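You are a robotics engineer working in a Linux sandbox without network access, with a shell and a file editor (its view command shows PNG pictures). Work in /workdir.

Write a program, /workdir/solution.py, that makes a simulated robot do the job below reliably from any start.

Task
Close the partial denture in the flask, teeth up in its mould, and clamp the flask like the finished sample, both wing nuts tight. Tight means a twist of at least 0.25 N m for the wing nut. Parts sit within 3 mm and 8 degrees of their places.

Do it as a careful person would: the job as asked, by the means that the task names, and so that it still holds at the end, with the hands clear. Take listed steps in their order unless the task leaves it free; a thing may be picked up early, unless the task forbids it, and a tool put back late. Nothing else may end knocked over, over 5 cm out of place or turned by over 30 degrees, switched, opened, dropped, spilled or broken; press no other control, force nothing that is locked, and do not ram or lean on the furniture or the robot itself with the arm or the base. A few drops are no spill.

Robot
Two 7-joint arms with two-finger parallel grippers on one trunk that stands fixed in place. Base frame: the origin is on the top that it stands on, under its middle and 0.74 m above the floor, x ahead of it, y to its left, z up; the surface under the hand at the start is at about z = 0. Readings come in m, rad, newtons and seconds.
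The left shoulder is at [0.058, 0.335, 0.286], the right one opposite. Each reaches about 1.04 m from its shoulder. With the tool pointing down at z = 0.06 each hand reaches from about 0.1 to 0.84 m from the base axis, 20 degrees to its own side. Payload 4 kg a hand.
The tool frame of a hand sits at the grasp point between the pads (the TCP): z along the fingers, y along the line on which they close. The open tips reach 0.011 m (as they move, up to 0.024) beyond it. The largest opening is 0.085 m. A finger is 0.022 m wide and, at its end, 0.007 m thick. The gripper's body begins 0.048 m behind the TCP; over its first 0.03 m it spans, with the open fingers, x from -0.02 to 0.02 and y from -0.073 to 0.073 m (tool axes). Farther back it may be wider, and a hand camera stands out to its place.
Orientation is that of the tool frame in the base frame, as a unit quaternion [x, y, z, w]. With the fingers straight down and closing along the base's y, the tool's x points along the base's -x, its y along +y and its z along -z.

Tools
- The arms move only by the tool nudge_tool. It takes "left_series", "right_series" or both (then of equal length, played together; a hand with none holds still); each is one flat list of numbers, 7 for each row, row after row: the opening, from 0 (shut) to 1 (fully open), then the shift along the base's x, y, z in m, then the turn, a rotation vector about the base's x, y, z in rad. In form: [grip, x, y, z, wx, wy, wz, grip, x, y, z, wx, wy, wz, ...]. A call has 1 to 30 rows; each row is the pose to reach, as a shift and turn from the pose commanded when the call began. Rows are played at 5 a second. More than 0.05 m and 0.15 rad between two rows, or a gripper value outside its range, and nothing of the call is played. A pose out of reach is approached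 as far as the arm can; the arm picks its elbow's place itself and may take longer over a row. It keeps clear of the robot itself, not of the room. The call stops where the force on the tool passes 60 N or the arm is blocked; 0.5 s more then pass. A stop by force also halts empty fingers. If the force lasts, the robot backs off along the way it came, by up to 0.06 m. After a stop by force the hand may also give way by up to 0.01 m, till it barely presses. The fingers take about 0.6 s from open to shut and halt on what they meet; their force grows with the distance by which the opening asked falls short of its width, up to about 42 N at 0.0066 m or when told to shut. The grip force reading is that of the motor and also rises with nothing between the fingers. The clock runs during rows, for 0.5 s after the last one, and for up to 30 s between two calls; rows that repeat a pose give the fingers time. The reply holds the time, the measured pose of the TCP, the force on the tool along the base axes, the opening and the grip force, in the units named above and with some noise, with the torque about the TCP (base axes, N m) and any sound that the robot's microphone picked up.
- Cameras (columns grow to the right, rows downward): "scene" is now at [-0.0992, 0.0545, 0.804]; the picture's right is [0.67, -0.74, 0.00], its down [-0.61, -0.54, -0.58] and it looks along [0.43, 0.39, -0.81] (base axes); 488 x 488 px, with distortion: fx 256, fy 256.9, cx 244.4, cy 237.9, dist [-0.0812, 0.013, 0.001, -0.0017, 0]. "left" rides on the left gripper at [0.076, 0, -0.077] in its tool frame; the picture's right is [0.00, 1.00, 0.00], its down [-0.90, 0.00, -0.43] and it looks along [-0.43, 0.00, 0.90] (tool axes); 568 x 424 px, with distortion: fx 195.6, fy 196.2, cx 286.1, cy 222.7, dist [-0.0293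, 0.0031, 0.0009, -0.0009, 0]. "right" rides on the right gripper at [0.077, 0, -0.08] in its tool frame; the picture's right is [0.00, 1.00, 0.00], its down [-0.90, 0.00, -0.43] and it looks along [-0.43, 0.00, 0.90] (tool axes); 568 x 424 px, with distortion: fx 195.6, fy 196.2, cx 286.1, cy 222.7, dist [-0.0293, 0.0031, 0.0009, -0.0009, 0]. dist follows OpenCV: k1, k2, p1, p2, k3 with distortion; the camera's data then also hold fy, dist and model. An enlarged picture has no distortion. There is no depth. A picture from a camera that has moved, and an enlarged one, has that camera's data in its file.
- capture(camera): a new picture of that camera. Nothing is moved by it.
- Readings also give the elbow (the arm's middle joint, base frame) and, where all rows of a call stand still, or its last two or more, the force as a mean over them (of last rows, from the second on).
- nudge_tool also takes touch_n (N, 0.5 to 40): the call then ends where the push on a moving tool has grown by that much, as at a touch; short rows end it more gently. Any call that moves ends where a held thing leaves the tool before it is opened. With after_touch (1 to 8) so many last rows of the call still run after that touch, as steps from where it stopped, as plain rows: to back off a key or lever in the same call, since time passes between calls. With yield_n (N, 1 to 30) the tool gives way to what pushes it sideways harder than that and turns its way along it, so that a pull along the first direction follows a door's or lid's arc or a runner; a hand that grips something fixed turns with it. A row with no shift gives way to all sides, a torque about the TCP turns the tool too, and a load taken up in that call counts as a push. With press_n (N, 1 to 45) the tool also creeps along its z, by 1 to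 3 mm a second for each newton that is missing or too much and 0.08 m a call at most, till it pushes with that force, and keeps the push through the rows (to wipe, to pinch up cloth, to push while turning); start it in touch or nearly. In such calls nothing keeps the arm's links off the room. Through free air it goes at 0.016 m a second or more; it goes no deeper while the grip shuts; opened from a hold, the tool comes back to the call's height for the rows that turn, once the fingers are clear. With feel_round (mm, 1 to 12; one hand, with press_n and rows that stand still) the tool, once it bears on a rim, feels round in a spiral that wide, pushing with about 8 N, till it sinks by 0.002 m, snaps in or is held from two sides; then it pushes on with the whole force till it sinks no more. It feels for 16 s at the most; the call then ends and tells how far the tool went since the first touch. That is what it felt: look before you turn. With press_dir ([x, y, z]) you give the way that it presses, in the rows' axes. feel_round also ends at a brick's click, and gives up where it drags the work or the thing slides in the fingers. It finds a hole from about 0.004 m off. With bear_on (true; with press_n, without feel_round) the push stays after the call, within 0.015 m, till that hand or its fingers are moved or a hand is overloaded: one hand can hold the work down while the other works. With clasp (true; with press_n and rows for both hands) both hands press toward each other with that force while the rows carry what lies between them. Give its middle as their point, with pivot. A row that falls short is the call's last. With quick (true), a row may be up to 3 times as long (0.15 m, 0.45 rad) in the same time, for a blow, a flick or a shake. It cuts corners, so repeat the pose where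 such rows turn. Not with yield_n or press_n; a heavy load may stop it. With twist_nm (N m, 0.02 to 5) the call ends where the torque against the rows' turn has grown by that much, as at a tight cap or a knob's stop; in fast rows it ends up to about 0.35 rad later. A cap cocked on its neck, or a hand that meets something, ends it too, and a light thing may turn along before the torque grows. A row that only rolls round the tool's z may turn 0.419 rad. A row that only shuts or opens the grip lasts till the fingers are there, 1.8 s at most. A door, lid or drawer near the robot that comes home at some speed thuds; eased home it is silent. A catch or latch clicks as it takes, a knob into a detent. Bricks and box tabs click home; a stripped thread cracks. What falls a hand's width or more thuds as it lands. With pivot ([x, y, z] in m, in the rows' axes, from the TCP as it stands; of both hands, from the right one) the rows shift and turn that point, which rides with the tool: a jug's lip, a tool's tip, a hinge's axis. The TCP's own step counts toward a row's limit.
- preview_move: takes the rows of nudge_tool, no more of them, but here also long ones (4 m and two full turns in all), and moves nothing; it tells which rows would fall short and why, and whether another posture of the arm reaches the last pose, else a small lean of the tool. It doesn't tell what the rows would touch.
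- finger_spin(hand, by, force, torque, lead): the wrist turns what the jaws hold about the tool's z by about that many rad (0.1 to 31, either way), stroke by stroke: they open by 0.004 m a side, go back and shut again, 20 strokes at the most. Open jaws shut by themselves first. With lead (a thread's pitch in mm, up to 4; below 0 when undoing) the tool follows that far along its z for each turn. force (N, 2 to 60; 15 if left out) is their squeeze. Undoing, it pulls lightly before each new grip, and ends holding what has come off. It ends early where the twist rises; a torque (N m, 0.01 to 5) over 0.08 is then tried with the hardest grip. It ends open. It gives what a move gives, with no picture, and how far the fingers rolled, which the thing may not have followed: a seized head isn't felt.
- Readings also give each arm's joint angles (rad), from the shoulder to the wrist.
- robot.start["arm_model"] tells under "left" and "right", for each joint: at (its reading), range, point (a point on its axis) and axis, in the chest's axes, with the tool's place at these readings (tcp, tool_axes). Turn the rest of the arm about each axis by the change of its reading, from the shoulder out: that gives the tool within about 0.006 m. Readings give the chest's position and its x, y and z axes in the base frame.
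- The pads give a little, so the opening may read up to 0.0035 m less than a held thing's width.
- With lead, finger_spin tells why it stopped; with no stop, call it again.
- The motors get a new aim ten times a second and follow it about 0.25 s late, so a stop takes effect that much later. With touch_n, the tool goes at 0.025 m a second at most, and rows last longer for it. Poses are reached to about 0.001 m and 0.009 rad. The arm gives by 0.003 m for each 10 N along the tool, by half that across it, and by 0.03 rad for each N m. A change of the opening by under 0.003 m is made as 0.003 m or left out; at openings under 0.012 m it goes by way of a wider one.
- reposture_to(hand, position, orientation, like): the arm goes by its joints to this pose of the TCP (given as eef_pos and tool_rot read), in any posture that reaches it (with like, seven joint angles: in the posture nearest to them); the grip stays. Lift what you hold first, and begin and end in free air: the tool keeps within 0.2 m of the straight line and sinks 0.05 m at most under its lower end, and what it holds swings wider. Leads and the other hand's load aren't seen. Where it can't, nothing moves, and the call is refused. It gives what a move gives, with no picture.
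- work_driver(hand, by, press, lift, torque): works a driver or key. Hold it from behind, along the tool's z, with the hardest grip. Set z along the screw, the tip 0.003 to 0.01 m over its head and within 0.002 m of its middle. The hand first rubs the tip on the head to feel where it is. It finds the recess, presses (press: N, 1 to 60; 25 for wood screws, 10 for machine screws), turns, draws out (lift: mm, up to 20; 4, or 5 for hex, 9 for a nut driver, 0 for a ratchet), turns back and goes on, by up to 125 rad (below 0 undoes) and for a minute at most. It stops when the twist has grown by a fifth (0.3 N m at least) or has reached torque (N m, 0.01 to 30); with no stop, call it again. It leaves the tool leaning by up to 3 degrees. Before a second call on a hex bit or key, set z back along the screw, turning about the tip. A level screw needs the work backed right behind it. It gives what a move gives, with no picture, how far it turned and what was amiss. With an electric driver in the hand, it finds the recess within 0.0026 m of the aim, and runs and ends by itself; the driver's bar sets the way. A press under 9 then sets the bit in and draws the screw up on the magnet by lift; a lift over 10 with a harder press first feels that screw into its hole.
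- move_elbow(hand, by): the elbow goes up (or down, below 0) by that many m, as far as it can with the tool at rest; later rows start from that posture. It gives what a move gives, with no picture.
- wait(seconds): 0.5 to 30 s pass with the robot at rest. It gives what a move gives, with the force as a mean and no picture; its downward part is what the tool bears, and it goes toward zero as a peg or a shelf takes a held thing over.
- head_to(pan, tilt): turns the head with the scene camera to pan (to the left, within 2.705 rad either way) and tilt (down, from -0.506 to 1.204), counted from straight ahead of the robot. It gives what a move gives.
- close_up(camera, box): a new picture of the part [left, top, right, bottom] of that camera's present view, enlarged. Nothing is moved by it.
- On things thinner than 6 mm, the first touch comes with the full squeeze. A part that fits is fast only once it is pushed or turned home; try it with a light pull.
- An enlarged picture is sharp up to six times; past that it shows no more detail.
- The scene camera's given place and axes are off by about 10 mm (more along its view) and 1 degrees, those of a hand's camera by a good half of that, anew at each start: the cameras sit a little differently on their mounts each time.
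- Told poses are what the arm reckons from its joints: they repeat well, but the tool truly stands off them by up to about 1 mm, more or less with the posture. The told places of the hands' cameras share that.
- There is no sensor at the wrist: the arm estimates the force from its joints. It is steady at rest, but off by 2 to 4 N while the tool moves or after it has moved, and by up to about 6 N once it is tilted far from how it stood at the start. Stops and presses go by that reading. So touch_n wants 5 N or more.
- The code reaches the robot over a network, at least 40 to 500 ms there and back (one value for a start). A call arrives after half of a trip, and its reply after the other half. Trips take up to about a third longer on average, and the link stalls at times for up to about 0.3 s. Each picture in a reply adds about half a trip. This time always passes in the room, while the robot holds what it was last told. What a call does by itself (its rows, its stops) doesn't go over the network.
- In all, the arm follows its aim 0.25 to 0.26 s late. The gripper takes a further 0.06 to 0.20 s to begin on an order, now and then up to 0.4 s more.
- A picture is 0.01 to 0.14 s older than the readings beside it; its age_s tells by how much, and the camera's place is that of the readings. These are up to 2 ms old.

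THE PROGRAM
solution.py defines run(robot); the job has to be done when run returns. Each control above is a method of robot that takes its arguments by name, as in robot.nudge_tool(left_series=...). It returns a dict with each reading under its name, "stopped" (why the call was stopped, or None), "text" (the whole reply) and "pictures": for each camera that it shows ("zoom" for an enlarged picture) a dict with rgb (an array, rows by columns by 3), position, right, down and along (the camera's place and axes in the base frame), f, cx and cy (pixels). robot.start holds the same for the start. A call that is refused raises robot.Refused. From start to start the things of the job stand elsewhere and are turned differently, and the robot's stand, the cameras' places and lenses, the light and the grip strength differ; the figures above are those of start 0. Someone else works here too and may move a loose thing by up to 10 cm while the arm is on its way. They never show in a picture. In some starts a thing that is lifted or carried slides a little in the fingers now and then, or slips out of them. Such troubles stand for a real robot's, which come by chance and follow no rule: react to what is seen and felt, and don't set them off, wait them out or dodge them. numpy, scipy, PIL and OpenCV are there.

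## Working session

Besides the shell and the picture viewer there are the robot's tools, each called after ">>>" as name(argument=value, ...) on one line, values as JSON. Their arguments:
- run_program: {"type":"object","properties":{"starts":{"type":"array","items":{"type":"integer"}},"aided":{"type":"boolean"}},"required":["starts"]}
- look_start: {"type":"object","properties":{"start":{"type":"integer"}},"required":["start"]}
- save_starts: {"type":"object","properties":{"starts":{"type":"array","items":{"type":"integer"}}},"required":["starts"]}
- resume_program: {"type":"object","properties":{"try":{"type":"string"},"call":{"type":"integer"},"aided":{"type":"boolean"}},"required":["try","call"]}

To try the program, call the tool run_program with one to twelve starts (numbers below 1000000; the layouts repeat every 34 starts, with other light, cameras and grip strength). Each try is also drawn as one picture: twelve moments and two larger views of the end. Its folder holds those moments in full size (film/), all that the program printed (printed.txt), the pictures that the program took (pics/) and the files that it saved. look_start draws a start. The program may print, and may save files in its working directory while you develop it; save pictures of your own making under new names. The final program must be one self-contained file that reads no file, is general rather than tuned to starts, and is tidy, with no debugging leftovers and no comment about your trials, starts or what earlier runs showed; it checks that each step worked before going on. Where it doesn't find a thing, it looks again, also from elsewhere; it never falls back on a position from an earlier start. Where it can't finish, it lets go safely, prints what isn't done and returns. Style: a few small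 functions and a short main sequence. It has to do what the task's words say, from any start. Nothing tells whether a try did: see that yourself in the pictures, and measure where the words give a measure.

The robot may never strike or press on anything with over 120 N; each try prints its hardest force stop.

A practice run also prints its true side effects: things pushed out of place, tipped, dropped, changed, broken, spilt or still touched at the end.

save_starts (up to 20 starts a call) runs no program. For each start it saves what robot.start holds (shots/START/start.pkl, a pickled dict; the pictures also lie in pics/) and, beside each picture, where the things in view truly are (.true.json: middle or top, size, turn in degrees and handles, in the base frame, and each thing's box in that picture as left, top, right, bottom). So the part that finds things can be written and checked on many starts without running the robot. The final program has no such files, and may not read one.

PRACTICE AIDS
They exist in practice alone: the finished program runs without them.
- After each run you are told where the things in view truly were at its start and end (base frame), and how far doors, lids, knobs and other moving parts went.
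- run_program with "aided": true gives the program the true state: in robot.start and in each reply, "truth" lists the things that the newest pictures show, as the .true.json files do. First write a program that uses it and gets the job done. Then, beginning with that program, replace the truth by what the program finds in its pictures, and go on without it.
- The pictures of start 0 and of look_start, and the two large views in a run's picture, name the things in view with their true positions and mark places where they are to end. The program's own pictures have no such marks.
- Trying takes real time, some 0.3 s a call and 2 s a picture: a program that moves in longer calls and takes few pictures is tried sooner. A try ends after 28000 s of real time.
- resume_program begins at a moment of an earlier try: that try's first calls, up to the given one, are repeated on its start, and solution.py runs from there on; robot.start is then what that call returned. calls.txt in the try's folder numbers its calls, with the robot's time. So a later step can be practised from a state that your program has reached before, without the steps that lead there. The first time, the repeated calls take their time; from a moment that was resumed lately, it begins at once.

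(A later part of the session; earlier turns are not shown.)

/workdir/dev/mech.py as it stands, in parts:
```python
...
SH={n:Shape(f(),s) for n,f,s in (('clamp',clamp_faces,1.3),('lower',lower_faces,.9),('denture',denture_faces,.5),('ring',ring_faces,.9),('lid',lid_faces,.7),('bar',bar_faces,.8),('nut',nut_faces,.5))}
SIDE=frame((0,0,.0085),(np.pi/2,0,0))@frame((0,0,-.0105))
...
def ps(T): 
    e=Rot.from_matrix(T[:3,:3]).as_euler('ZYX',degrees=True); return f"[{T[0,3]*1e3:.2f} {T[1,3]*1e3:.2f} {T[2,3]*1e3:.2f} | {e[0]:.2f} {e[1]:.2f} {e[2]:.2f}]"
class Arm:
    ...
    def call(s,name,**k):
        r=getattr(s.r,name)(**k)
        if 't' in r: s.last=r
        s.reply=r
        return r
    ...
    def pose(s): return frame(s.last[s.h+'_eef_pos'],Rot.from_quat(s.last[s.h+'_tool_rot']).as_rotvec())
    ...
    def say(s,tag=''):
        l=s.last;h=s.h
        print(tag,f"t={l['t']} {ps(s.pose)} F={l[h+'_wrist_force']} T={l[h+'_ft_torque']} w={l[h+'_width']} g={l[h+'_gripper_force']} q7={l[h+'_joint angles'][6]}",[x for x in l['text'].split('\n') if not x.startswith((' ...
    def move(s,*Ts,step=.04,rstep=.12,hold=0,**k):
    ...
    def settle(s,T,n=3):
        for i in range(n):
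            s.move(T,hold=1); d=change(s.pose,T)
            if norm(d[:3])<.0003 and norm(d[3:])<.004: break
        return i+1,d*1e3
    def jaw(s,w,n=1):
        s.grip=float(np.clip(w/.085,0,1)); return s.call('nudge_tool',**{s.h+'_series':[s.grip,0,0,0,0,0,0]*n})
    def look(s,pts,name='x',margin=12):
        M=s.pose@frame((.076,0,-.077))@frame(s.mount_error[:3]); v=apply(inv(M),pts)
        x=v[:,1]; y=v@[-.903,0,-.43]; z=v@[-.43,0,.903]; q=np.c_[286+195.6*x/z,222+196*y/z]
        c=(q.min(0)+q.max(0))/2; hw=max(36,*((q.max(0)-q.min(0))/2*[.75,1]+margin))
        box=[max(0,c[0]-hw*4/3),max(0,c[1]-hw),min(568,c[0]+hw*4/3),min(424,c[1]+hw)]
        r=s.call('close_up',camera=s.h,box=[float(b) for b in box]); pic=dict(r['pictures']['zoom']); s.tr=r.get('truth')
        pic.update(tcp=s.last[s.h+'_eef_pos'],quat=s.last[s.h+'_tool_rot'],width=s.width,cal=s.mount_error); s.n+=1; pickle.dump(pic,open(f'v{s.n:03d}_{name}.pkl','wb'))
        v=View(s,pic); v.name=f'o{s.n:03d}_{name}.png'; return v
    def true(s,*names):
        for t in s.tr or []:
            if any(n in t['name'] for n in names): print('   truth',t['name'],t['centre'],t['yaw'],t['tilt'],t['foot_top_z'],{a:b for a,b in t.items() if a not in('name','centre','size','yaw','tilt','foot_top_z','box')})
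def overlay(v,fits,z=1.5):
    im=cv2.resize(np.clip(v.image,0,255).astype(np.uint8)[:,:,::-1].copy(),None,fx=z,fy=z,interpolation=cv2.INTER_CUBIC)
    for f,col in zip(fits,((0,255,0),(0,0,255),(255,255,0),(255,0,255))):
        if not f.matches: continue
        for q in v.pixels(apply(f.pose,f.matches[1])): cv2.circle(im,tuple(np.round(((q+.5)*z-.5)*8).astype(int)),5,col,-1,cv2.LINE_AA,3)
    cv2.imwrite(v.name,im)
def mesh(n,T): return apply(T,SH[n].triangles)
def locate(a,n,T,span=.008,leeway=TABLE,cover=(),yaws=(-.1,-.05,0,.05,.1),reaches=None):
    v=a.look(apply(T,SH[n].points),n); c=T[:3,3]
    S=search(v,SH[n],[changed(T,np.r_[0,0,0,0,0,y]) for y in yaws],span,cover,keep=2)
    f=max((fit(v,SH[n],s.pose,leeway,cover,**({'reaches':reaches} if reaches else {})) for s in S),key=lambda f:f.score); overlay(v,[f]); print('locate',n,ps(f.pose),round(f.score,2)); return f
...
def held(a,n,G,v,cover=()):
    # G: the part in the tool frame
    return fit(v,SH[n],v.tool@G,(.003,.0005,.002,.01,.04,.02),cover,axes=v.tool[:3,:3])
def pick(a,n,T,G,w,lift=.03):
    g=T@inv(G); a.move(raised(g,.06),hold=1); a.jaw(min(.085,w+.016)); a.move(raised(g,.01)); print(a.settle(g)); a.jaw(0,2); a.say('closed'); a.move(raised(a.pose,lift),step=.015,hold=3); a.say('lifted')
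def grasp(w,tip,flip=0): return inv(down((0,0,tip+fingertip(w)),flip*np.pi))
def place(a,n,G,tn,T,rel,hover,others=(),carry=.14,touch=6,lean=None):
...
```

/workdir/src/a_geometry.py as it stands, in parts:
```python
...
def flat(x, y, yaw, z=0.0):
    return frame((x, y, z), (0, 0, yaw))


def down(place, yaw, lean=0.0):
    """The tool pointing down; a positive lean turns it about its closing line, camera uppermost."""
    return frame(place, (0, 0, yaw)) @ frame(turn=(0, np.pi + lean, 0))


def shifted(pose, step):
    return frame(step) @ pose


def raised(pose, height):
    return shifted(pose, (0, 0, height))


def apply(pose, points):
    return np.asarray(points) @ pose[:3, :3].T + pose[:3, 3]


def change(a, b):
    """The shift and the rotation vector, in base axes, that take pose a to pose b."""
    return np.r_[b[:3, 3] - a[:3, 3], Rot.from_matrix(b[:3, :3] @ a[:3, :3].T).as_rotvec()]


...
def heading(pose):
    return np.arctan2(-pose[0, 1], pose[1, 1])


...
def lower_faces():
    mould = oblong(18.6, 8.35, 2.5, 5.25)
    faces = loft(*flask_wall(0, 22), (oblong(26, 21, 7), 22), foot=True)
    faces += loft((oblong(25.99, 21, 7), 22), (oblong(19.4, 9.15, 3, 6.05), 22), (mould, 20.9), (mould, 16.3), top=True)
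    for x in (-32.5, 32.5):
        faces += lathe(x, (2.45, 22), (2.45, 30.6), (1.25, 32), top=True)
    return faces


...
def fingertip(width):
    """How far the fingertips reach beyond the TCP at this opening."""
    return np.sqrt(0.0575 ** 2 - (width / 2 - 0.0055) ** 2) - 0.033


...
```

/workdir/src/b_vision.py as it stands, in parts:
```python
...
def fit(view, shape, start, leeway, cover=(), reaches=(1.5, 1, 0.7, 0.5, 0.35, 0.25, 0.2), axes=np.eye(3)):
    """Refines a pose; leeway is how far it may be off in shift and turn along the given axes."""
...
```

```bash
cd /workdir; cat src/b_vision.py; cat dev/mech.py; cat solution.py
```

```text
# ---------------------------------------------------------------- fitting shapes to pictures

class View:
    """An enlarged picture of a hand camera, with the pose and the opening of its hand."""

    def __init__(self, arm, picture):
        self.arm, self.tool, self.width = arm, arm.pose, arm.width
        self.f, self.centre = picture["f"], np.array([picture["cx"], picture["cy"]])
        axes = Rot.from_matrix(np.c_[picture["right"], picture["down"], picture["along"]])
        self.mount = inv(self.tool) @ frame(picture["position"], axes.as_rotvec())
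        self.image = cv2.GaussianBlur(picture["rgb"].astype(np.float32), (0, 0), 0.8)
        self.size = np.array(self.image.shape[1::-1])

    @property
    def camera(self):
        return self.tool @ changed(self.mount, self.arm.mount_error)

    def pixels(self, points):
        seen = apply(inv(self.camera), points)
        return self.centre + self.f * seen[..., :2] / np.maximum(seen[..., 2:], 1e-3)

    def shows(self, pixels, border=0):
        return ((pixels >= border) & (pixels <= self.size - 1 - border)).all(-1)

    def fingers(self):
        return apply(self.tool, finger_triangles(self.width))


def sample(image, pixels):
    pixels = np.atleast_3d(pixels) if pixels.ndim == 3 else pixels[None]
    return cv2.remap(image, pixels.astype(np.float32), None, cv2.INTER_LINEAR, borderMode=cv2.BORDER_REPLICATE)


def hidden(eye, points, mesh):
    """Which of the points the triangles hide from the eye."""
    a, b, c = (mesh - eye).transpose(1, 0, 2)
    normal = np.cross(b - a, c - a)
    offset = (normal * a).sum(1)
    a, b, c, normal, offset = (v[offset < 0] for v in (a, b, c, normal, offset))
    rays = unit(points - eye)
    i, j = np.nonzero((rays @ np.cross(a, b).T <= 0) & (rays @ np.cross(b, c).T <= 0) & (rays @ np.cross(c, a).T <= 0))
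    result = np.zeros(len(points), bool)
    result[i[offset[j] / (rays[i] * normal[j]).sum(1) < norm(points[i] - eye, axis=1) - 0.0012]] = True
    return result


def visible_edges(view, shape, pose, cover=(), most=1200):
    """Indices of the shape's edge points that should show as edges in the view."""
    eye = view.camera[:3, 3]
    sight = unit(apply(inv(pose), eye) - shape.points)
    left, right = (sight * shape.left).sum(1) > 0, (sight * shape.right).sum(1) > 0
    across = np.abs((sight * shape.tangents).sum(1)) < 0.95
    index = np.nonzero(((left != right) | (shape.sharp & left)) & across)[0]
    index = index[view.shows(view.pixels(apply(pose, shape.points[index])), 4)]
    index = index[::len(index) // most + 1]
    mesh = np.concatenate([apply(pose, shape.triangles), view.fingers(), *cover])
    return index[~hidden(eye, apply(pose, shape.points[index]), mesh)]


def edge_normals(view, points, tangents):
    pixels = view.pixels(points)
    return pixels, unit(view.pixels(points + 1e-4 * tangents) - pixels)[:, ::-1] * (1, -1)


def match_edges(view, points, tangents, reach):
    """Looks across each edge point for an edge in the picture: its normal, pixel and weight."""
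    pixels, normals = edge_normals(view, points, tangents)
    spread = max(0.9, reach * view.f / np.median(norm(points - view.camera[:3, 3], axis=1)))
    step = max(0.5, spread / 8)
    offsets = np.arange(-int(2.5 * spread / step) - 2, int(2.5 * spread / step) + 3) * step
    lines = pixels[:, None] + normals[:, None] * offsets[:, None]
    profile = sum(sample(view.image, lines + k * normals[:, None, ::-1] * (1, -1)) for k in (-1.5, 0, 1.5)) / 3
    slope = norm(profile[:, 2:] - profile[:, :-2], axis=2) / (2 * step * np.sqrt(profile[:, 1:-1].mean(2) / 100 + 0.2))
    a, b, c = slope[:, :-2], slope[:, 1:-1], slope[:, 2:]
    at = offsets[2:-2] + step * np.clip(0.5 * (a - c) / np.minimum(a - 2 * b + c, -1e-6), -0.5, 0.5)
    weight = ((b >= a) & (b > c)) * b ** 2 / (b ** 2 + 36) * np.exp(-0.5 * (at / spread) ** 2)
    best = np.arange(len(points)), weight.argmax(1)
    return normals, pixels + normals * at[best][:, None], weight[best]


def misfit(view, points, normals, targets):
    """How far the points lie off their matched edges (m), and the direction in which that grows."""
    camera = view.camera
    rays = np.c_[(targets - view.centre) / view.f, np.ones(len(targets))]
    across = unit(np.c_[normals, -(normals * rays[:, :2]).sum(1)]) @ camera[:3, :3].T
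    return ((points - camera[:3, 3]) * across).sum(1), across


@dataclass
class Fit:
    pose: np.ndarray
    score: float
    matches: tuple = ()


def fit(view, shape, start, leeway, cover=(), reaches=(1.5, 1, 0.7, 0.5, 0.35, 0.25, 0.2), axes=np.eye(3)):
    """Refines a pose; leeway is how far it may be off in shift and turn along the given axes."""
    prior = np.kron(np.eye(2), axes.T) / np.array(leeway)[:, None]
    pose = start
    for turn, reach in enumerate(reaches):
        if turn % 3 == 0:
            index = visible_edges(view, shape, pose, cover)
        if len(index) < 25:
            return Fit(start, 0.0)
        points = apply(pose, shape.points[index])
        normals, targets, weights = match_edges(view, points, shape.tangents[index] @ pose[:3, :3].T, reach / 1000)
        off, across = misfit(view, points, normals, targets)
        trust = np.sqrt(weights * 100 / len(index)) / max(0.0002, reach / 2000)
        rows = np.vstack([np.c_[across, np.cross(points - pose[:3, 3], across)] * trust[:, None], prior])
        pose = changed(pose, np.linalg.lstsq(rows, np.r_[-off * trust, prior @ change(pose, start)], rcond=None)[0])
    return Fit(pose, weights.mean(), (view, shape.points[index], normals, targets, weights))


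def edge_field(view, blur):
    """The picture's edges as vectors of twice their angle, smoothed over so many pixels."""
    image = cv2.GaussianBlur(view.image, (0, 0), max(0.3, blur / 2))
    gx, gy = (cv2.Sobel(image, cv2.CV_32F, *order) / 8 for order in ((1, 0), (0, 1)))
    xx, yy, xy = (gx * gx).sum(2), (gy * gy).sum(2), (gx * gy).sum(2)
    floor = (image.mean(2) / 100 + 0.2) * 30 / (1 + blur / 2) ** 2
    return cv2.GaussianBlur(np.dstack([xx - yy, 2 * xy]) / (xx + yy + floor)[..., None], (0, 0), max(0.5, blur / 2))


def search(view, shape, starts, span, cover=(), keep=3):
    """The poses, among the starts and their level shifts by up to span, whose edges agree best."""
    step = max(0.0008, span / 9)
    blur = step * view.f / norm(starts[0][:3, 3] - view.camera[:3, 3])
    edges = edge_field(view, blur)
    line = np.arange(-round(span / step), round(span / step) + 1) * step
    shifts = np.array([(x, y, 0) for x in line for y in line])
    found = []
    for start in starts:
        index = visible_edges(view, shape, start, cover, most=260)
        if len(index) < 15:
            continue
        points = apply(start, shape.points[index])
        _, n = edge_normals(view, points, shape.tangents[index] @ start[:3, :3].T)
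        doubled = np.c_[n[:, 0] ** 2 - n[:, 1] ** 2, 2 * n[:, 0] * n[:, 1]]
        scores = (sample(edges, view.pixels(points + shifts[:, None])) * doubled).sum(2).mean(1)
        found.append(Fit(shifted(start, shifts[scores.argmax()]), scores.max()))
    return sorted(found, key=lambda f: -f.score)[:keep]


def solve_mount(arm, fits):
    """Finds how the camera truly sits on the hand, from several views of one part on the table."""
    pose = flat(*fits[-1].pose[:2, 3], heading(fits[-1].pose))
    leeway = np.array([0.008, 0.008, 0.015, 0.012, 0.012, 0.012, 1, 1, 0.0003, 0.001, 0.001, 1])
    for _ in range(4):
        level = change(flat(*pose[:2, 3], heading(pose)), pose)
        rows, gaps = [np.diag(1 / leeway)], [-np.r_[arm.mount_error, level] / leeway]
        for view, local, normals, targets, weights in (f.matches for f in fits):
            points, axes = apply(pose, local), view.tool[:3, :3]
            off, across = misfit(view, points, normals, targets)
            trust = np.sqrt(weights * 60 / len(off)) / 0.0003
            rows.append(trust[:, None] * np.c_[-across @ axes, -np.cross(points - view.camera[:3, 3], across) @ axes,
                                               across, np.cross(points - pose[:3, 3], across)])
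            gaps.append(-off * trust)
        step = np.linalg.lstsq(np.vstack(rows), np.concatenate(gaps), rcond=None)[0]
        arm.mount_error, pose = arm.mount_error + step[:6], changed(pose, step[6:])
    return pose, np.sqrt(np.mean([(gap ** 2).sum() / 60 for gap in gaps[1:]])) * 0.0003
# development helpers for the mechanics trials
import pickle,sys
exec(open('/workdir/src/a_geometry.py').read()); exec(open('/workdir/src/b_vision.py').read())
np.set_printoptions(precision=4,suppress=True,linewidth=200)
SH={n:Shape(f(),s) for n,f,s in (('clamp',clamp_faces,1.3),('lower',lower_faces,.9),('denture',denture_faces,.5),('ring',ring_faces,.9),('lid',lid_faces,.7),('bar',bar_faces,.8),('nut',nut_faces,.5))}
SIDE=frame((0,0,.0085),(np.pi/2,0,0))@frame((0,0,-.0105))
TABLE=(.01,.01,.001,.004,.004,.2)
def ps(T): 
    e=Rot.from_matrix(T[:3,:3]).as_euler('ZYX',degrees=True); return f"[{T[0,3]*1e3:.2f} {T[1,3]*1e3:.2f} {T[2,3]*1e3:.2f} | {e[0]:.2f} {e[1]:.2f} {e[2]:.2f}]"
class Arm:
    def __init__(s,robot,h,cal=None):
        s.r=robot; s.h=h; s.last=robot.start; s.mount_error=np.zeros(6) if cal is None else np.array(cal); s.grip=min(1,s.width/.085); s.n=0; s.truth={}
        if s.last[h+'_gripper_force']>10: s.grip=0
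        s.note(robot.start)
    def note(s,r):
        for t in r.get('truth',[]): s.truth.setdefault(t['name'],{})[round(t['centre'][0],1),round(t['centre'][1],1)]=t
    def call(s,name,**k):
        r=getattr(s.r,name)(**k)
        if 't' in r: s.last=r
        s.reply=r
        return r
    @property
    def pose(s): return frame(s.last[s.h+'_eef_pos'],Rot.from_quat(s.last[s.h+'_tool_rot']).as_rotvec())
    @property
    def width(s): return s.last[s.h+'_width']
    def say(s,tag=''):
        l=s.last;h=s.h
        print(tag,f"t={l['t']} {ps(s.pose)} F={l[h+'_wrist_force']} T={l[h+'_ft_torque']} w={l[h+'_width']} g={l[h+'_gripper_force']} q7={l[h+'_joint angles'][6]}",[x for x in l['text'].split('\n') if not x.startswith(('t:','left_','right_','chest','head','left joints','right joints'))])
    def move(s,*Ts,step=.04,rstep=.12,hold=0,**k):
        cur=s.pose; seq=[]; a=cur
        for T in Ts:
            d=change(a,T); n=int(max(1,np.ceil(norm(d[:3])/step),np.ceil(norm(d[3:])/rstep)))
            seq+=[changed(a,d*i/n) for i in range(1,n+1)]; a=T
        seq+=[a]*hold
        while seq:
            part,seq=seq[:24],seq[24:]
            r=s.call('nudge_tool',**{s.h+'_series':[float(x) for T in part for x in (s.grip,*change(cur,T))]},**k); cur=part[-1]
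            if r['stopped']: break
        return r
    def settle(s,T,n=3):
        for i in range(n):
            s.move(T,hold=1); d=change(s.pose,T)
            if norm(d[:3])<.0003 and norm(d[3:])<.004: break
        return i+1,d*1e3
    def jaw(s,w,n=1):
        s.grip=float(np.clip(w/.085,0,1)); return s.call('nudge_tool',**{s.h+'_series':[s.grip,0,0,0,0,0,0]*n})
    def look(s,pts,name='x',margin=12):
        M=s.pose@frame((.076,0,-.077))@frame(s.mount_error[:3]); v=apply(inv(M),pts)
        x=v[:,1]; y=v@[-.903,0,-.43]; z=v@[-.43,0,.903]; q=np.c_[286+195.6*x/z,222+196*y/z]
        c=(q.min(0)+q.max(0))/2; hw=max(36,*((q.max(0)-q.min(0))/2*[.75,1]+margin))
        box=[max(0,c[0]-hw*4/3),max(0,c[1]-hw),min(568,c[0]+hw*4/3),min(424,c[1]+hw)]
        r=s.call('close_up',camera=s.h,box=[float(b) for b in box]); pic=dict(r['pictures']['zoom']); s.tr=r.get('truth')
        pic.update(tcp=s.last[s.h+'_eef_pos'],quat=s.last[s.h+'_tool_rot'],width=s.width,cal=s.mount_error); s.n+=1; pickle.dump(pic,open(f'v{s.n:03d}_{name}.pkl','wb'))
        v=View(s,pic); v.name=f'o{s.n:03d}_{name}.png'; return v
    def true(s,*names):
        for t in s.tr or []:
            if any(n in t['name'] for n in names): print('   truth',t['name'],t['centre'],t['yaw'],t['tilt'],t['foot_top_z'],{a:b for a,b in t.items() if a not in('name','centre','size','yaw','tilt','foot_top_z','box')})
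def overlay(v,fits,z=1.5):
    im=cv2.resize(np.clip(v.image,0,255).astype(np.uint8)[:,:,::-1].copy(),None,fx=z,fy=z,interpolation=cv2.INTER_CUBIC)
    for f,col in zip(fits,((0,255,0),(0,0,255),(255,255,0),(255,0,255))):
        if not f.matches: continue
        for q in v.pixels(apply(f.pose,f.matches[1])): cv2.circle(im,tuple(np.round(((q+.5)*z-.5)*8).astype(int)),5,col,-1,cv2.LINE_AA,3)
    cv2.imwrite(v.name,im)
def mesh(n,T): return apply(T,SH[n].triangles)
def locate(a,n,T,span=.008,leeway=TABLE,cover=(),yaws=(-.1,-.05,0,.05,.1),reaches=None):
    v=a.look(apply(T,SH[n].points),n); c=T[:3,3]
    S=search(v,SH[n],[changed(T,np.r_[0,0,0,0,0,y]) for y in yaws],span,cover,keep=2)
    f=max((fit(v,SH[n],s.pose,leeway,cover,**({'reaches':reaches} if reaches else {})) for s in S),key=lambda f:f.score); overlay(v,[f]); print('locate',n,ps(f.pose),round(f.score,2)); return f
def calibrate(a,n,T):
    fits=[]; p=T[:3,3]
    for k,(z,yaw) in enumerate(((.17,0),(.12,-1.4),(.09,-2.8),(.09,-4.0))):
        a.move(down((p[0],p[1],z),yaw),hold=1)
        f=locate(a,n,T,span=.025 if k<2 else .01,leeway=(.03,.03,.02,.015,.015,.2),reaches=(3,3,2,2,1.5,1,.7,.5,.35,.25,.2)); fits.append(f)
        T,rms=solve_mount(a,fits); print('cal',a.mount_error,ps(T),rms)
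    return T
def held(a,n,G,v,cover=()):
    # G: the part in the tool frame
    return fit(v,SH[n],v.tool@G,(.003,.0005,.002,.01,.04,.02),cover,axes=v.tool[:3,:3])
def pick(a,n,T,G,w,lift=.03):
    g=T@inv(G); a.move(raised(g,.06),hold=1); a.jaw(min(.085,w+.016)); a.move(raised(g,.01)); print(a.settle(g)); a.jaw(0,2); a.say('closed'); a.move(raised(a.pose,lift),step=.015,hold=3); a.say('lifted')
def grasp(w,tip,flip=0): return inv(down((0,0,tip+fingertip(w)),flip*np.pi))
def place(a,n,G,tn,T,rel,hover,others=(),carry=.14,touch=6,lean=None):
    goal=lambda:T@rel@inv(G)
    p=a.pose; g=goal(); a.move(raised(p,carry-p[2,3]),raised(g,carry-g[2,3]),raised(g,hover[0]),hold=1)
    for i,hz in enumerate(hover):
        if i: print(a.settle(raised(goal(),hz)))
        v=a.look(np.vstack([apply(a.pose@G,SH[n].points),apply(T,SH[tn].points[SH[tn].points[:,2]<(.03 if n=='lower' else 1)])]),n+'_on_'+tn)
        cov=[mesh(m,T@r) for m,r in others]
        f=held(a,n,G,v,cov+[mesh(tn,T)]); G=inv(v.tool)@f.pose
        t=fit(v,SH[tn],T,(.002,.002,.001,.004,.004,.01),cov+[mesh(n,f.pose)]); T=t.pose; overlay(v,[f,t])
        print('  held',ps(G),round(f.score,2),'target',ps(T),round(t.score,2),'rel',ps(inv(T@rel)@f.pose))
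    print(a.settle(raised(goal(),hover[-1]))); a.say('hover')
    a.move(raised(a.pose,-hover[-1]-.004),step=.003,touch_n=touch); a.say('down'); print('  short of the goal',change(goal(),a.pose)*1e3)
    return G,T
exec(open('/workdir/dev/mech.py').read())
def run(robot):
    a=Arm(robot,'left',[0.0041,0.0065,-0.0169,0.0098,-0.0073,-0.0016]); d=np.radians
    C=flat(.4273,.5995,d(1)); L=flat(.42798,.5999,d(-179.07),.012)
    def get(n,T,w,tip,flip):
        G=grasp(w,tip,flip); g=T@inv(G); a.jaw(.085); a.move(raised(a.pose,.15-a.pose[2,3]),raised(g,.15-g[2,3]),raised(g,.06),hold=1); a.say('over')
        T=locate(a,n,T).pose; T=flat(*T[:2,3],heading(T)); pick(a,n,T,G,w); return G
    def leave(n,T,w,cover):
        a.jaw(w+.01); a.say('open'); a.move(raised(a.pose,.05),hold=1); f=locate(a,n,T,span=.003,cover=cover); print('   rel',ps(inv(T)@f.pose)); return f.pose
    G=get('denture',flat(.2213,.5108,d(-144)),.012,.0045,0)
    G,L=place(a,'denture',G,'lower',L,flat(0,0,0,.0163),(.025,.010),others=[('clamp',inv(L)@C)])
    leave('denture',L@flat(0,0,0,.0163),a.width,[mesh('lower',L),mesh('clamp',C)]); a.true('denture','lower')
    G=get('ring',flat(.2446,.714,d(-63)),.056,.006,1)
    G,L=place(a,'ring',G,'lower',L,flat(0,0,np.pi,.022),(.030,.014),others=[('clamp',inv(L)@C)])
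    R=leave('ring',L@flat(0,0,np.pi,.022),.056,[mesh('lower',L),mesh('clamp',C)]); a.true('ring','lower')
    G=get('lid',flat(.3368,.4258,d(58)),.056,.007,1)
    G,R=place(a,'lid',G,'ring',R,flat(0,0,0,.018),(.030,.010),others=[('clamp',inv(R)@C)])
    D=leave('lid',R@flat(0,0,0,.018),.056,[mesh('clamp',C)]); a.true('ring','lid')
```

```bash
cd /workdir; sed -i 's/(mould, 16.3), top=True/(mould, 17.8), top=True/' src/a_geometry.py; head -c 2500 dev/layouts.txt; cat shots/0/pics/000_scene.true.json | head -c 3500; tail -n 8 runs/008_start0/calls.txt | cut -c1-300
```

```text
--- 0 [0.4658, 0.5909, 0.2773] [0.3745, 0.0357, 0.3065] [0.731, 0.948]
    flask clamp [0.429, 0.599, 0.047] [0.148, 0.08, 0.094] 1.0 0 [0.0, 0.094] 
    lower flask half [0.467, 0.446, 0.016] [0.078, 0.056, 0.032] 173.0 0 [0.0, 0.032] 
    partial denture [0.223, 0.511, 0.008] [0.036, 0.015, 0.015] -144.0 0 [0.0, 0.015] 
    flask ring [0.246, 0.714, 0.012] [0.078, 0.056, 0.024] -63.0 0 [0.0, 0.024] 
    flask lid [0.338, 0.425, 0.008] [0.078, 0.056, 0.015] 58.0 0 [0.0, 0.015] 
    pressure bar [0.211, 0.355, 0.005] [0.142, 0.022, 0.01] 92.0 0 [0.0, 0.01] 
    wing nut [0.254, 0.597, 0.009] [0.04, 0.017, 0.021] 69.0 90 [0.0, 0.017] 
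    wing nut [0.353, 0.73, 0.009] [0.04, 0.017, 0.021] 139.0 90 [0.0, 0.017] 
    folded yellow t-shirt [0.352, -0.105, 0.031] [0.189, 0.229, 0.021] 91.0 0 [0.018, 0.043] 
    folded yellow t-shirt [0.349, -0.109, 0.01] [0.189, 0.229, 0.021] 89.0 0 [-0.002, 0.022] 
    finished sample [0.104, 0.52, 0.049] [0.156, 0.08, 0.098] 105.0 0 [0.0, 0.098] 
--- 1 [0.4837, 0.5471, 0.2803] [0.3763, 0.005, 0.3539] [0.625, 1.059]
    flask clamp [0.52, 0.403, 0.047] [0.148, 0.08, 0.094] -89.0 0 [0.0, 0.094] 
    lower flask half [0.456, 0.187, 0.016] [0.078, 0.056, 0.032] -72.0 0 [0.0, 0.032] 
    partial denture [0.413, 0.732, 0.008] [0.036, 0.015, 0.015] 143.0 0 [0.0, 0.015] 
    flask ring [0.329, 0.524, 0.012] [0.078, 0.056, 0.024] -170.0 0 [0.0, 0.024] 
    flask lid [0.185, 0.286, 0.008] [0.078, 0.056, 0.015] -74.0 0 [0.0, 0.015] 
    pressure bar [0.295, 0.35, 0.005] [0.142, 0.022, 0.01] 117.0 0 [0.0, 0.01] 
    wing nut [0.397, 0.364, 0.009] [0.04, 0.017, 0.021] 63.0 90 [0.0, 0.017] 
    wing nut [0.449, 0.65, 0.009] [0.04, 0.017, 0.021] 21.0 90 [0.0, 0.017] 
    folded yellow t-shirt [0.402, -0.155, 0.031] [0.189, 0.229, 0.021] 91.0 0 [0.018, 0.043] 
    folded yellow t-shirt [0.399, -0.159, 0.01] [0.189, 0.229, 0.021] 89.0 0 [-0.002, 0.022] 
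    finished sample [0.154, 0.47, 0.049] [0.156, 0.08, 0.098] 105.0 0 [0.0, 0.098] 
--- 2 [0.4716, 0.5085, 0.2908] [0.4522, 0.0839, 0.25] [0.415, 1.037]
    flask clamp [0.449, 0.626, 0.047] [0.148, 0.08, 0.094] 101.0 0 [0.0, 0.094] 
    lower flask half [0.482, 0.28, 0.016] [0.078, 0.056, 0.032] -41.0 0 [0.0, 0.032] 
    partial denture [0.247, 0.594, 0.008] [0.036, 0.015, 0.015] 112.0 0 [0.0, 0.015] 
    flask ring [0.383, 0.404, 0.012] [0.078, 0.056, 0.024] -125.0 0 [0.0, 0.024] 
    flask lid [0.356, 0.295, 0.008] [0.078, 0.056, 0.015] -29.0 0 [0.0, 0.015] 
    pressure bar [0.241, 0.318, {"time_s": 0.0, "things": [{"name": "flask clamp", "centre": [0.429, 0.599, 0.047], "size": [0.148, 0.08, 0.094], "yaw": 1.0, "tilt": 0, "foot_top_z": [0.0, 0.094], "box": [211, 181, 244, 219]}, {"name": "lower flask half", "centre": [0.467, 0.446, 0.016], "size": [0.078, 0.056, 0.032], "yaw": 173.0, "tilt": 0, "foot_top_z": [0.0, 0.032], "box": [250, 208, 271, 227]}, {"name": "partial denture", "centre": [0.223, 0.511, 0.008], "size": [0.036, 0.015, 0.015], "yaw": -144.0, "tilt": 0, "foot_top_z": [0.0, 0.015]}, {"name": "flask ring", "centre": [0.246, 0.714, 0.012], "size": [0.078, 0.056, 0.024], "yaw": -63.0, "tilt": 0, "foot_top_z": [0.0, 0.024], "box": [166, 206, 176, 221]}, {"name": "flask lid", "centre": [0.338, 0.425, 0.008], "size": [0.078, 0.056, 0.015], "yaw": 58.0, "tilt": 0, "foot_top_z": [0.0, 0.015], "box": [235, 229, 253, 248]}, {"name": "pressure bar", "centre": [0.211, 0.355, 0.005], "size": [0.142, 0.022, 0.01], "yaw": 92.0, "tilt": 0, "foot_top_z": [0.0, 0.01], "box": [219, 259, 251, 286]}, {"name": "wing nut", "centre": [0.254, 0.597, 0.009], "size": [0.04, 0.017, 0.021], "yaw": 69.0, "tilt": 90, "foot_top_z": [0.0, 0.017]}, {"name": "wing nut", "centre": [0.353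, 0.73, 0.009], "size": [0.04, 0.017, 0.021], "yaw": 139.0, "tilt": 90, "foot_top_z": [0.0, 0.017]}, {"name": "folded yellow t-shirt", "centre": [0.352, -0.105, 0.031], "size": [0.189, 0.229, 0.021], "yaw": 91.0, "tilt": 0, "foot_top_z": [0.018, 0.043], "box": [333, 284, 410, 366]}, {"name": "folded yellow t-shirt", "centre": [0.349, -0.109, 0.01], "size": [0.189, 0.229, 0.021], "yaw": 89.0, "tilt": 0, "foot_top_z": [-0.002, 0.022], "box": [332, 321, 407, 371]}, {"name": "finished sample", "centre": [0.104, 0.52, 0.049], "size": [0.156, 0.08, 0.098], "yaw": 105.0, "tilt": 0, "foot_top_z": [0.0, 0.098], "box": [157, 242, 171, 271]}]}114 138.0 s close_up
115 139.2 s nudge_tool
116 140.2 s nudge_tool
117 141.2 s nudge_tool
118 143.1 s nudge_tool
119 144.3 s nudge_tool
120 145.5 s nudge_tool
121 145.6 s close_up
```

View /workdir/start0/pics/000_left.png

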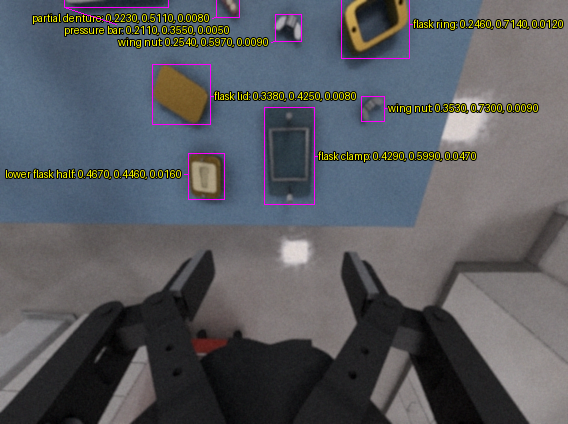

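```bash
cd /workdir; cat >> dev/mech.py <<'E'
def rows(a,*Ts):
    return [float(x) for T in Ts for x in (a.grip,*change(a.pose,T))]
def preview(a,*Ts):
    t=a.r.preview_move(**{a.h+'_series':rows(a,*Ts)})['text']; print('preview',t[:400]); return 'every row is in reach' in t
def leaning(p,yaw,lean,w,low):
    # tool pose whose lowest fingertip corner lies `low` above the table, right under p
    T=down((0,0,0),yaw,lean); c=apply(T,(-.011*np.sign(lean)*.5,0,fingertip(w))); lo=apply(T,(-.011*np.sign(lean),0,fingertip(w)))
    return shifted(T,(p[0]-c[0],p[1]-c[1],low-lo[2]))
E
cat > solution.py <<'E'
exec(open('/workdir/dev/mech.py').read())
def run(robot):
    a=Arm(robot,'left',[0.0041,0.0065,-0.0169,0.0098,-0.0073,-0.0016]); d=np.radians
    C=flat(.4273,.5995,d(1)); L=flat(.42798,.5999,d(-179.07),.012); D=flat(.429,.5997,d(1),.052)
    B=flat(.2095,.3565,d(92)); a.say('start')
    a.move(raised(a.pose,.05)); a.jaw(.05)
    for yaw in (d(92),d(-88)):
        for lean in (30,40,50):
            g=leaning(B[:3,3],yaw,d(lean),.022,.0015); print(np.degrees(yaw),lean)
            preview(a,down((.38,.42,.18),yaw,0),raised(g,.15),g)
    yaw,lean=d(-88),d(45)
    g=leaning(B[:3,3],yaw,lean,.022,.0015)
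    a.move(down((.38,.42,.18),yaw,0),raised(g,.15),raised(g,.06),hold=1); a.say('over')
    B=locate(a,'bar',B).pose; B=flat(*B[:2,3],heading(B)); a.true('bar')
    g=leaning(B[:3,3],heading(B)-np.pi,lean,.022,.0015); G=inv(g)@B
    pick(a,'bar',B,G,.022)
    v=a.look(apply(a.pose@G,SH['bar'].points),'barheld'); f=held(a,'bar',G,v); overlay(v,[f]); print('held',ps(inv(a.pose@G)@f.pose),f.score); G=inv(v.tool)@f.pose
    B=flat(.42,.41,d(92)); g=B@inv(G)
    a.move(raised(a.pose,.08),raised(g,.11),raised(g,.006),hold=1); a.move(raised(g,-.004),step=.003,touch_n=6); a.say('down'); print(change(g,a.pose)*1e3)
    a.jaw(.04); a.move(raised(a.pose,.05))
    G=grasp(.022,.002,1); g=B@inv(G); a.move(raised(g,.06),hold=1)
    B=locate(a,'bar',B).pose; B=flat(*B[:2,3],heading(B)); a.true('bar'); pick(a,'bar',B,G,.022)
    G,C=place(a,'bar',G,'clamp',C,flat(0,0,0,.067),(.05,.034),others=[('lower',inv(C)@L),('ring',flat(0,0,0,.034)),('lid',inv(C)@D)],carry=.17)
    a.jaw(.04); a.move(raised(a.pose,.06),hold=1); f=locate(a,'bar',C@flat(0,0,0,.067),span=.003,cover=[mesh('clamp',C)]); print(ps(inv(C)@f.pose)); a.true('bar','clamp')
E
```

```text
(no output)
```

>>> resume_program(try="008_start0", call=120, aided=true)

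```text
start 0: the program ran to its end; ended at 202 s after 46 calls; force stops 0; side effects: none; picture: runs/009_start0/film.png
truly, at the start (base frame, m): flask clamp middle [0.429, 0.599, 0.047], turned 1.0 degrees; lower flask half middle [0.467, 0.446, 0.016], turned 173.0 degrees; partial denture middle [0.223, 0.511, 0.008], turned -144.0 degrees; flask ring middle [0.246, 0.714, 0.012], turned -63.0 degrees; flask lid middle [0.338, 0.425, 0.008], turned 58.0 degrees; pressure bar middle [0.211, 0.355, 0.005], turned 92.0 degrees; wing nut middle [0.254, 0.597, 0.009], turned 69.0 degrees; wing nut middle [0.353, 0.73, 0.009], turned 139.0 degrees; folded yellow t-shirt middle [0.352, -0.105, 0.031], turned 91.0 degrees; folded yellow t-shirt middle [0.349, -0.109, 0.01], turned 89.0 degrees; finished sample middle [0.104, 0.52, 0.049], turned 105.0 degrees
truly, at the end (base frame, m): flask clamp middle [0.429, 0.599, 0.047], turned 1.0 degrees; lower flask half middle [0.43, 0.599, 0.028], turned -179.0 degrees; flask ring middle [0.43, 0.599, 0.046], turned 1.0 degrees; flask lid middle [0.431, 0.599, 0.06], turned 1.0 degrees; pressure bar middle [0.43, 0.599, 0.072], turned 2.0 degrees; wing nut middle [0.254, 0.597, 0.009], turned 69.0 degrees; wing nut middle [0.353, 0.73, 0.009], turned 139.0 degrees; folded yellow t-shirt middle [0.352, -0.105, 0.031], turned 91.0 degrees; folded yellow t-shirt middle [0.349, -0.109, 0.01], turned 89.0 degrees; finished sample middle [0.104, 0.52, 0.049], turned 105.0 degrees
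 -1.1, -0.5] T=[0.12, 0.1, -0.05] w=0.0505 g=0.0 q7=-3.009 []
locate bar [210.32 356.21 -0.79 | 92.01 0.05 -0.04] 0.65
   truth pressure bar [0.211, 0.355, 0.005] 92.0 0 [0.0, 0.01] {}
(3, array([ 0.3875, -0.5257,  0.3159,  3.1396, -1.8702, -0.9564]))
closed t=163.2 [210.40 343.50 26.10 | 92.04 -44.82 179.95] F=[-1.6, -1.2, -1.7] T=[0.51, -0.1, 0.01] w=0.0221 g=41.9 q7=-2.784 []
lifted t=164.8 [211.00 343.10 55.90 | 91.95 -44.82 -179.84] F=[-1.5, -0.7, -5.2] T=[0.29, -0.09, -0.06] w=0.0221 g=41.6 q7=-2.693 []
held [0.47 0.79 -0.50 | -0.25 0.08 -0.39] 0.4823979027040307
down t=171.8 [422.00 396.70 28.10 | 91.95 -45.27 -179.41] F=[-2.0, 0.1, -1.7] T=[0.08, -0.11, -0.25] w=0.0221 g=41.5 q7=-2.684 ["stopped in row 12 (left hand): the force on the tool changed by as much as was asked; the commanded pose now lies on the row's line, as far along as the tool got"]
[0.4867 0.4099 1.2064 3.2456 0.5737 2.1096]
locate bar [419.96 408.80 -1.35 | 91.82 0.30 -0.05] 0.62
   truth pressure bar [0.422, 0.408, 0.005] 92.0 0 [0.0, 0.01] {}
(3, array([-0.1421,  0.3023,  0.1364,  5.7011, -2.7383, -2.1996]))
closed t=184.3 [420.00 408.50 26.20 | 91.95 0.32 -179.83] F=[-0.7, -0.1, 1.1] T=[-0.09, -0.08, 0.04] w=0.0221 g=41.9 q7=-1.648 []
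lifted t=185.9 [419.90 408.80 56.90 | 91.95 0.32 -179.83] F=[-1.9, 0.3, -3.0] T=[-0.08, -0.34, -0.05] w=0.0221 g=41.7 q7=-1.616 []
  held [-0.51 -0.39 27.70 | 0.46 -0.95 179.62] 0.65 target [427.70 599.49 0.13 | 1.15 0.31 0.09] 0.65 rel [-0.73 0.24 48.27 | -0.80 0.41 -0.13]
(2, array([ 0.1843,  0.1829,  0.1288,  2.3265,  0.9422, -0.0332]))
  held [-0.38 -0.39 27.83 | 0.53 -0.80 179.28] 0.65 target [427.65 599.43 -0.51 | 1.29 0.31 0.15] 0.6 rel [-0.16 -0.02 34.37 | -0.22 -0.19 -0.53]
(3, array([-0.2294, -0.4475,  0.4202,  3.2799, -2.5339,  1.7385]))
hover t=196.0 [428.40 598.90 127.90 | 1.72 -0.35 -179.32] F=[-1.0, 0.7, -2.7] T=[-0.16, -0.1, 0.03] w=0.0221 g=41.7 q7=0.206 []
down t=199.3 [428.50 598.90 93.40 | 1.60 -0.35 -179.32] F=[-1.5, 0.6, -1.0] T=[-0.12, -0.18, 0.07] w=0.0221 g=42.1 q7=0.161 ["stopped in row 13 (left hand): the force on the tool changed by as much as was asked; the commanded pose now lies on the row's line, as far along as the tool got"]
  short of the goal [ 0.3294  0.4475 -0.9202 -3.2714  2.5492 -3.738 ]
locate bar [428.55 599.82 66.77 | 0.97 0.23 0.15] 0.69
[0.55 0.54 67.27 | -0.32 -0.08 0.00]
   truth flask clamp [0.429, 0.599, 0.047] 1.0 0 [0.0, 0.094] {}
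   truth pressure bar [0.43, 0.599, 0.072] 2.0 0 [0.067, 0.077] {}
```

```bash
cd /workdir; tail -n 3 runs/009_start0/calls.txt; cat > solution.py <<'E'
exec(open('/workdir/dev/mech.py').read())
def standup(a,N,spot,yaw):
    d=np.radians
    def g_of(N):
        F=N@inv(SIDE); F=flat(*F[:2,3],heading(F)); N=F@SIDE
        p=apply(N,(0,0,.020)); return N,down((p[0],p[1],.002+fingertip(.04)),heading(F)+np.pi/2)
    N,g=g_of(N); a.jaw(.07); a.move(raised(a.pose,.17-a.pose[2,3]),raised(g,.17-g[2,3]),raised(g,.05),hold=1); a.say('over')
    N=locate(a,'nut',N).pose; a.true('nut'); N,g=g_of(N); G=inv(g)@N
    pick(a,'nut',N,G,.04)
    v=a.look(apply(a.pose@G,SH['nut'].points),'nutheld'); f=fit(v,SH['nut'],v.tool@G,(.003,.0005,.002,.03,.1,.03),axes=v.tool[:3,:3]); overlay(v,[f]); print('held',ps(inv(a.pose@G)@f.pose),f.score); G=inv(v.tool)@f.pose
    g=down((0,0,0),yaw,d(70)); P=apply(g@G,SH['nut'].points); c=(g@G)[:3,3]; g=shifted(g,(spot[0]-c[0],spot[1]-c[1],-P[:,2].min()))
    path=[raised(a.pose,.17-a.pose[2,3]),down((*g[:2,3],.17),yaw),raised(g,.12),raised(g,.01)]
    preview(a,*path)
    a.move(*path,hold=1); a.say('hover')
    v=a.look(apply(a.pose@G,SH['nut'].points),'nutheld'); f=fit(v,SH['nut'],v.tool@G,(.003,.0005,.002,.03,.1,.03),axes=v.tool[:3,:3]); overlay(v,[f]); print('held',ps(inv(a.pose@G)@f.pose),f.score); a.true('nut')
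    a.move(raised(g,-.003),step=.003,touch_n=5); a.say('down'); print(change(g,a.pose)*1e3); U=a.pose@G
    a.jaw(.056); a.move(raised(a.pose,.06),raised(g,.12),down((*spot,.09),yaw),hold=1); a.say('up')
    U=locate(a,'nut',flat(*U[:2,3],heading(U))).pose; a.true('nut'); return U
def run(robot):
    a=Arm(robot,'left',[0.0041,0.0065,-0.0169,0.0098,-0.0073,-0.0016]); d=np.radians
    U=standup(a,flat(.352,.73,d(139))@SIDE,(.47,.42),d(-90))
    U=standup(a,flat(.253,.597,d(69))@SIDE,(.36,.45),d(-70))
E
```

```text
164 200.4 s nudge_tool
165 201.6 s nudge_tool
166 201.7 s close_up
```

>>> resume_program(try="009_start0", call=165, aided=true)

```text
start 0: the program ran to its end; ended at 263 s after 40 calls; force stops 0; side effects: none; picture: runs/010_start0/film.png
truly, at the start (base frame, m): flask clamp middle [0.429, 0.599, 0.047], turned 1.0 degrees; lower flask half middle [0.467, 0.446, 0.016], turned 173.0 degrees; partial denture middle [0.223, 0.511, 0.008], turned -144.0 degrees; flask ring middle [0.246, 0.714, 0.012], turned -63.0 degrees; flask lid middle [0.338, 0.425, 0.008], turned 58.0 degrees; pressure bar middle [0.211, 0.355, 0.005], turned 92.0 degrees; wing nut middle [0.254, 0.597, 0.009], turned 69.0 degrees; wing nut middle [0.353, 0.73, 0.009], turned 139.0 degrees; folded yellow t-shirt middle [0.352, -0.105, 0.031], turned 91.0 degrees; folded yellow t-shirt middle [0.349, -0.109, 0.01], turned 89.0 degrees; finished sample middle [0.104, 0.52, 0.049], turned 105.0 degrees
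truly, at the end (base frame, m): flask clamp middle [0.429, 0.599, 0.047], turned 1.0 degrees; lower flask half middle [0.43, 0.599, 0.028], turned -179.0 degrees; flask ring middle [0.43, 0.599, 0.046], turned 1.0 degrees; flask lid middle [0.431, 0.599, 0.06], turned 1.0 degrees; pressure bar middle [0.43, 0.599, 0.072], turned 2.0 degrees; wing nut middle [0.362, 0.451, 0.011], turned -157.0 degrees; wing nut middle [0.471, 0.42, 0.011], turned -178.0 degrees; finished sample middle [0.104, 0.52, 0.049], turned 105.0 degrees; folded yellow t-shirt middle [0.352, -0.105, 0.031], turned 91.0 degrees; folded yellow t-shirt middle [0.349, -0.109, 0.01], turned 89.0 degrees; sample sign middle [-0.011, 0.52, 0.081], turned 90.0 degrees
.6576719672016635
   truth wing nut [0.254, 0.597, 0.009] 69.0 90 [0.0, 0.017] {}
   truth wing nut [0.47, 0.424, 0.022] -178.0 21 [0.009, 0.035] {}
down t=224.8 [470.50 413.90 27.90 | 89.06 -70.07 -178.95] F=[-2.7, -1.2, 1.0] T=[-0.06, -0.1, -0.24] w=0.0399 g=41.6 q7=-2.976 ["stopped in row 5 (left hand): the force on the tool changed by as much as was asked; the commanded pose now lies on the row's line, as far along as the tool got"]
[0.027  0.6329 0.9927 1.3433 6.2556 0.9277]
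up t=229.8 [469.80 420.50 90.20 | 90.32 -0.08 179.92] F=[-1.4, -0.9, -0.3] T=[-0.06, -0.19, -0.1] w=0.0561 g=0.0 q7=-1.859 []
locate nut [469.17 421.37 0.95 | -177.82 -0.03 0.05] 0.49
   truth wing nut [0.254, 0.597, 0.009] 69.0 90 [0.0, 0.017] {}
   truth wing nut [0.471, 0.42, 0.011] -178.0 0 [0.0, 0.021] {}
over t=236.8 [262.20 592.90 74.80 | -21.09 -0.11 -179.98] F=[-2.2, 0.8, 1.1] T=[-0.14, -0.28, 0.01] w=0.07 g=0.1 q7=0.227 []
locate nut [242.75 601.06 9.07 | 68.82 -0.02 89.99] 0.67
   truth wing nut [0.254, 0.597, 0.009] 69.0 90 [0.0, 0.017] {}
   truth wing nut [0.471, 0.42, 0.011] -178.0 0 [0.0, 0.021] {}
(3, array([ 0.0995,  0.4404, -0.0583, -7.8665,  1.4705,  6.7514]))
closed t=244.6 [261.30 593.40 24.70 | -21.56 0.09 -179.55] F=[-0.8, -0.6, 0.3] T=[0.08, -0.14, -0.11] w=0.0399 g=41.4 q7=0.087 []
lifted t=246.2 [261.10 593.40 55.00 | -21.56 0.09 -179.55] F=[-0.3, -0.2, -2.3] T=[0.15, -0.08, 0.13] w=0.0399 g=41.4 q7=0.182 []
held [-0.31 1.01 0.30 | 0.14 0.58 0.36] 0.7265011728566723
preview every row is in reach
hover t=255.6 [362.40 442.60 35.70 | 110.60 -70.07 179.28] F=[-1.6, -1.1, -1.0] T=[0.25, -0.1, -0.24] w=0.0396 g=42.2 q7=-3.004 []
held [-0.14 -0.75 1.69 | 0.12 4.05 -2.82] 0.6199288673069845
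   truth wing nut [0.359, 0.454, 0.022] -158.0 18 [0.007, 0.036] {}
   truth wing nut [0.471, 0.42, 0.011] -178.0 0 [0.0, 0.021] {}
down t=257.7 [361.70 443.40 27.00 | 109.41 -69.86 -179.35] F=[-1.5, -0.8, -0.9] T=[0.28, 0.07, -0.26] w=0.0396 g=41.4 q7=-3.0 ["stopped in row 5 (left hand): the force on the tool changed by as much as was asked; the commanded pose now lies on the row's line, as far along as the tool got"]
[-0.5708  0.5365  0.5791 -3.6038  2.8449  0.4133]
up t=262.5 [360.60 450.60 90.40 | 110.27 -0.38 179.85] F=[-1.0, 0.2, -0.5] T=[0.03, -0.14, 0.26] w=0.0561 g=0.1 q7=-1.721 []
locate nut [359.86 452.13 1.11 | -157.12 -0.03 0.04] 0.44
   truth wing nut [0.362, 0.451, 0.011] -157.0 0 [0.0, 0.021] {}
   truth wing nut [0.471, 0.42, 0.011] -178.0 0 [0.0, 0.021] {}
```

```bash
cd /workdir; tail -n 3 runs/010_start0/calls.txt; cat >> dev/mech.py <<'E'
def roll(a,by,dz=0,**k):
    n=int(np.ceil(abs(by)/.41))
    return a.call('nudge_tool',**{a.h+'_series':[float(x) for i in range(1,n+1) for x in (a.grip,0,0,dz*i/n,0,0,by*i/n)]},**k)
E
cat > solution.py <<'E'
exec(open('/workdir/dev/mech.py').read())
def run(robot):
    a=Arm(robot,'left',[0.0041,0.0065,-0.0169,0.0098,-0.0073,-0.0016]); d=np.radians
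    C=flat(.4276,.5994,d(1.2)); B=flat(.4285,.5998,d(1),.067); N=flat(.3599,.4521,d(-157.1))
    G=grasp(.017,.0025,1); g=N@inv(G); a.move(raised(g,.05),hold=1); a.say('over')
    N=locate(a,'nut',N).pose; N=flat(*N[:2,3],heading(N)); pick(a,'nut',N,G,.017)
    S=C@flat(.058,0,np.pi/2,.0936)
    goal=lambda:S@inv(G)
    a.move(raised(a.pose,.16-a.pose[2,3]),raised(goal(),.04),raised(goal(),.02),hold=1)
    for hz in (.02,.008):
        print(a.settle(raised(goal(),hz)))
        v=a.look(np.vstack([apply(a.pose@G,SH['nut'].points),apply(S,[(-.03,-.03,-.03),(.03,.03,-.03),(.03,-.03,-.03),(-.03,.03,-.03)])]),'nut_on')
        f=held(a,'nut',G,v); G=inv(v.tool)@f.pose
        cov=[mesh('nut',f.pose),mesh('lower',C@flat(0,0,0,.012)),mesh('ring',C@flat(0,0,0,.034)),mesh('lid',C@flat(0,0,0,.052))]
        t=fit(v,SH['clamp'],C,(.002,.002,.001,.004,.004,.01),cov+[mesh('bar',B)]); b=fit(v,SH['bar'],B,(.002,.002,.001,.004,.004,.01),cov+[mesh('clamp',C)]); overlay(v,[f,t,b])
        print('held',ps(G),f.score,'clamp',ps(t.pose),t.score,apply(t.pose,(.058,0,.0936)),'bar',ps(b.pose),b.score,apply(b.pose,(.058,0,.01)))
        S[:2,3]=apply(t.pose,(.058,0,.0936))[:2]; a.true('nut','clamp')
    print(a.settle(raised(goal(),.005)))
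    a.move(raised(a.pose,-.012),step=.002,touch_n=6); a.say('down'); print(change(goal(),a.pose)*1e3)
    v=a.look(apply(a.pose@G,SH['nut'].points),'nut_on'); a.true('nut')
    for i in range(3):
        roll(a,-np.pi/2,press_n=6); a.say('turned'); v=a.look(apply(a.pose@G,SH['nut'].points),'nut_on'); a.true('nut')
E
```

```text
203 258.7 s nudge_tool
204 262.5 s nudge_tool
205 262.6 s close_up
```

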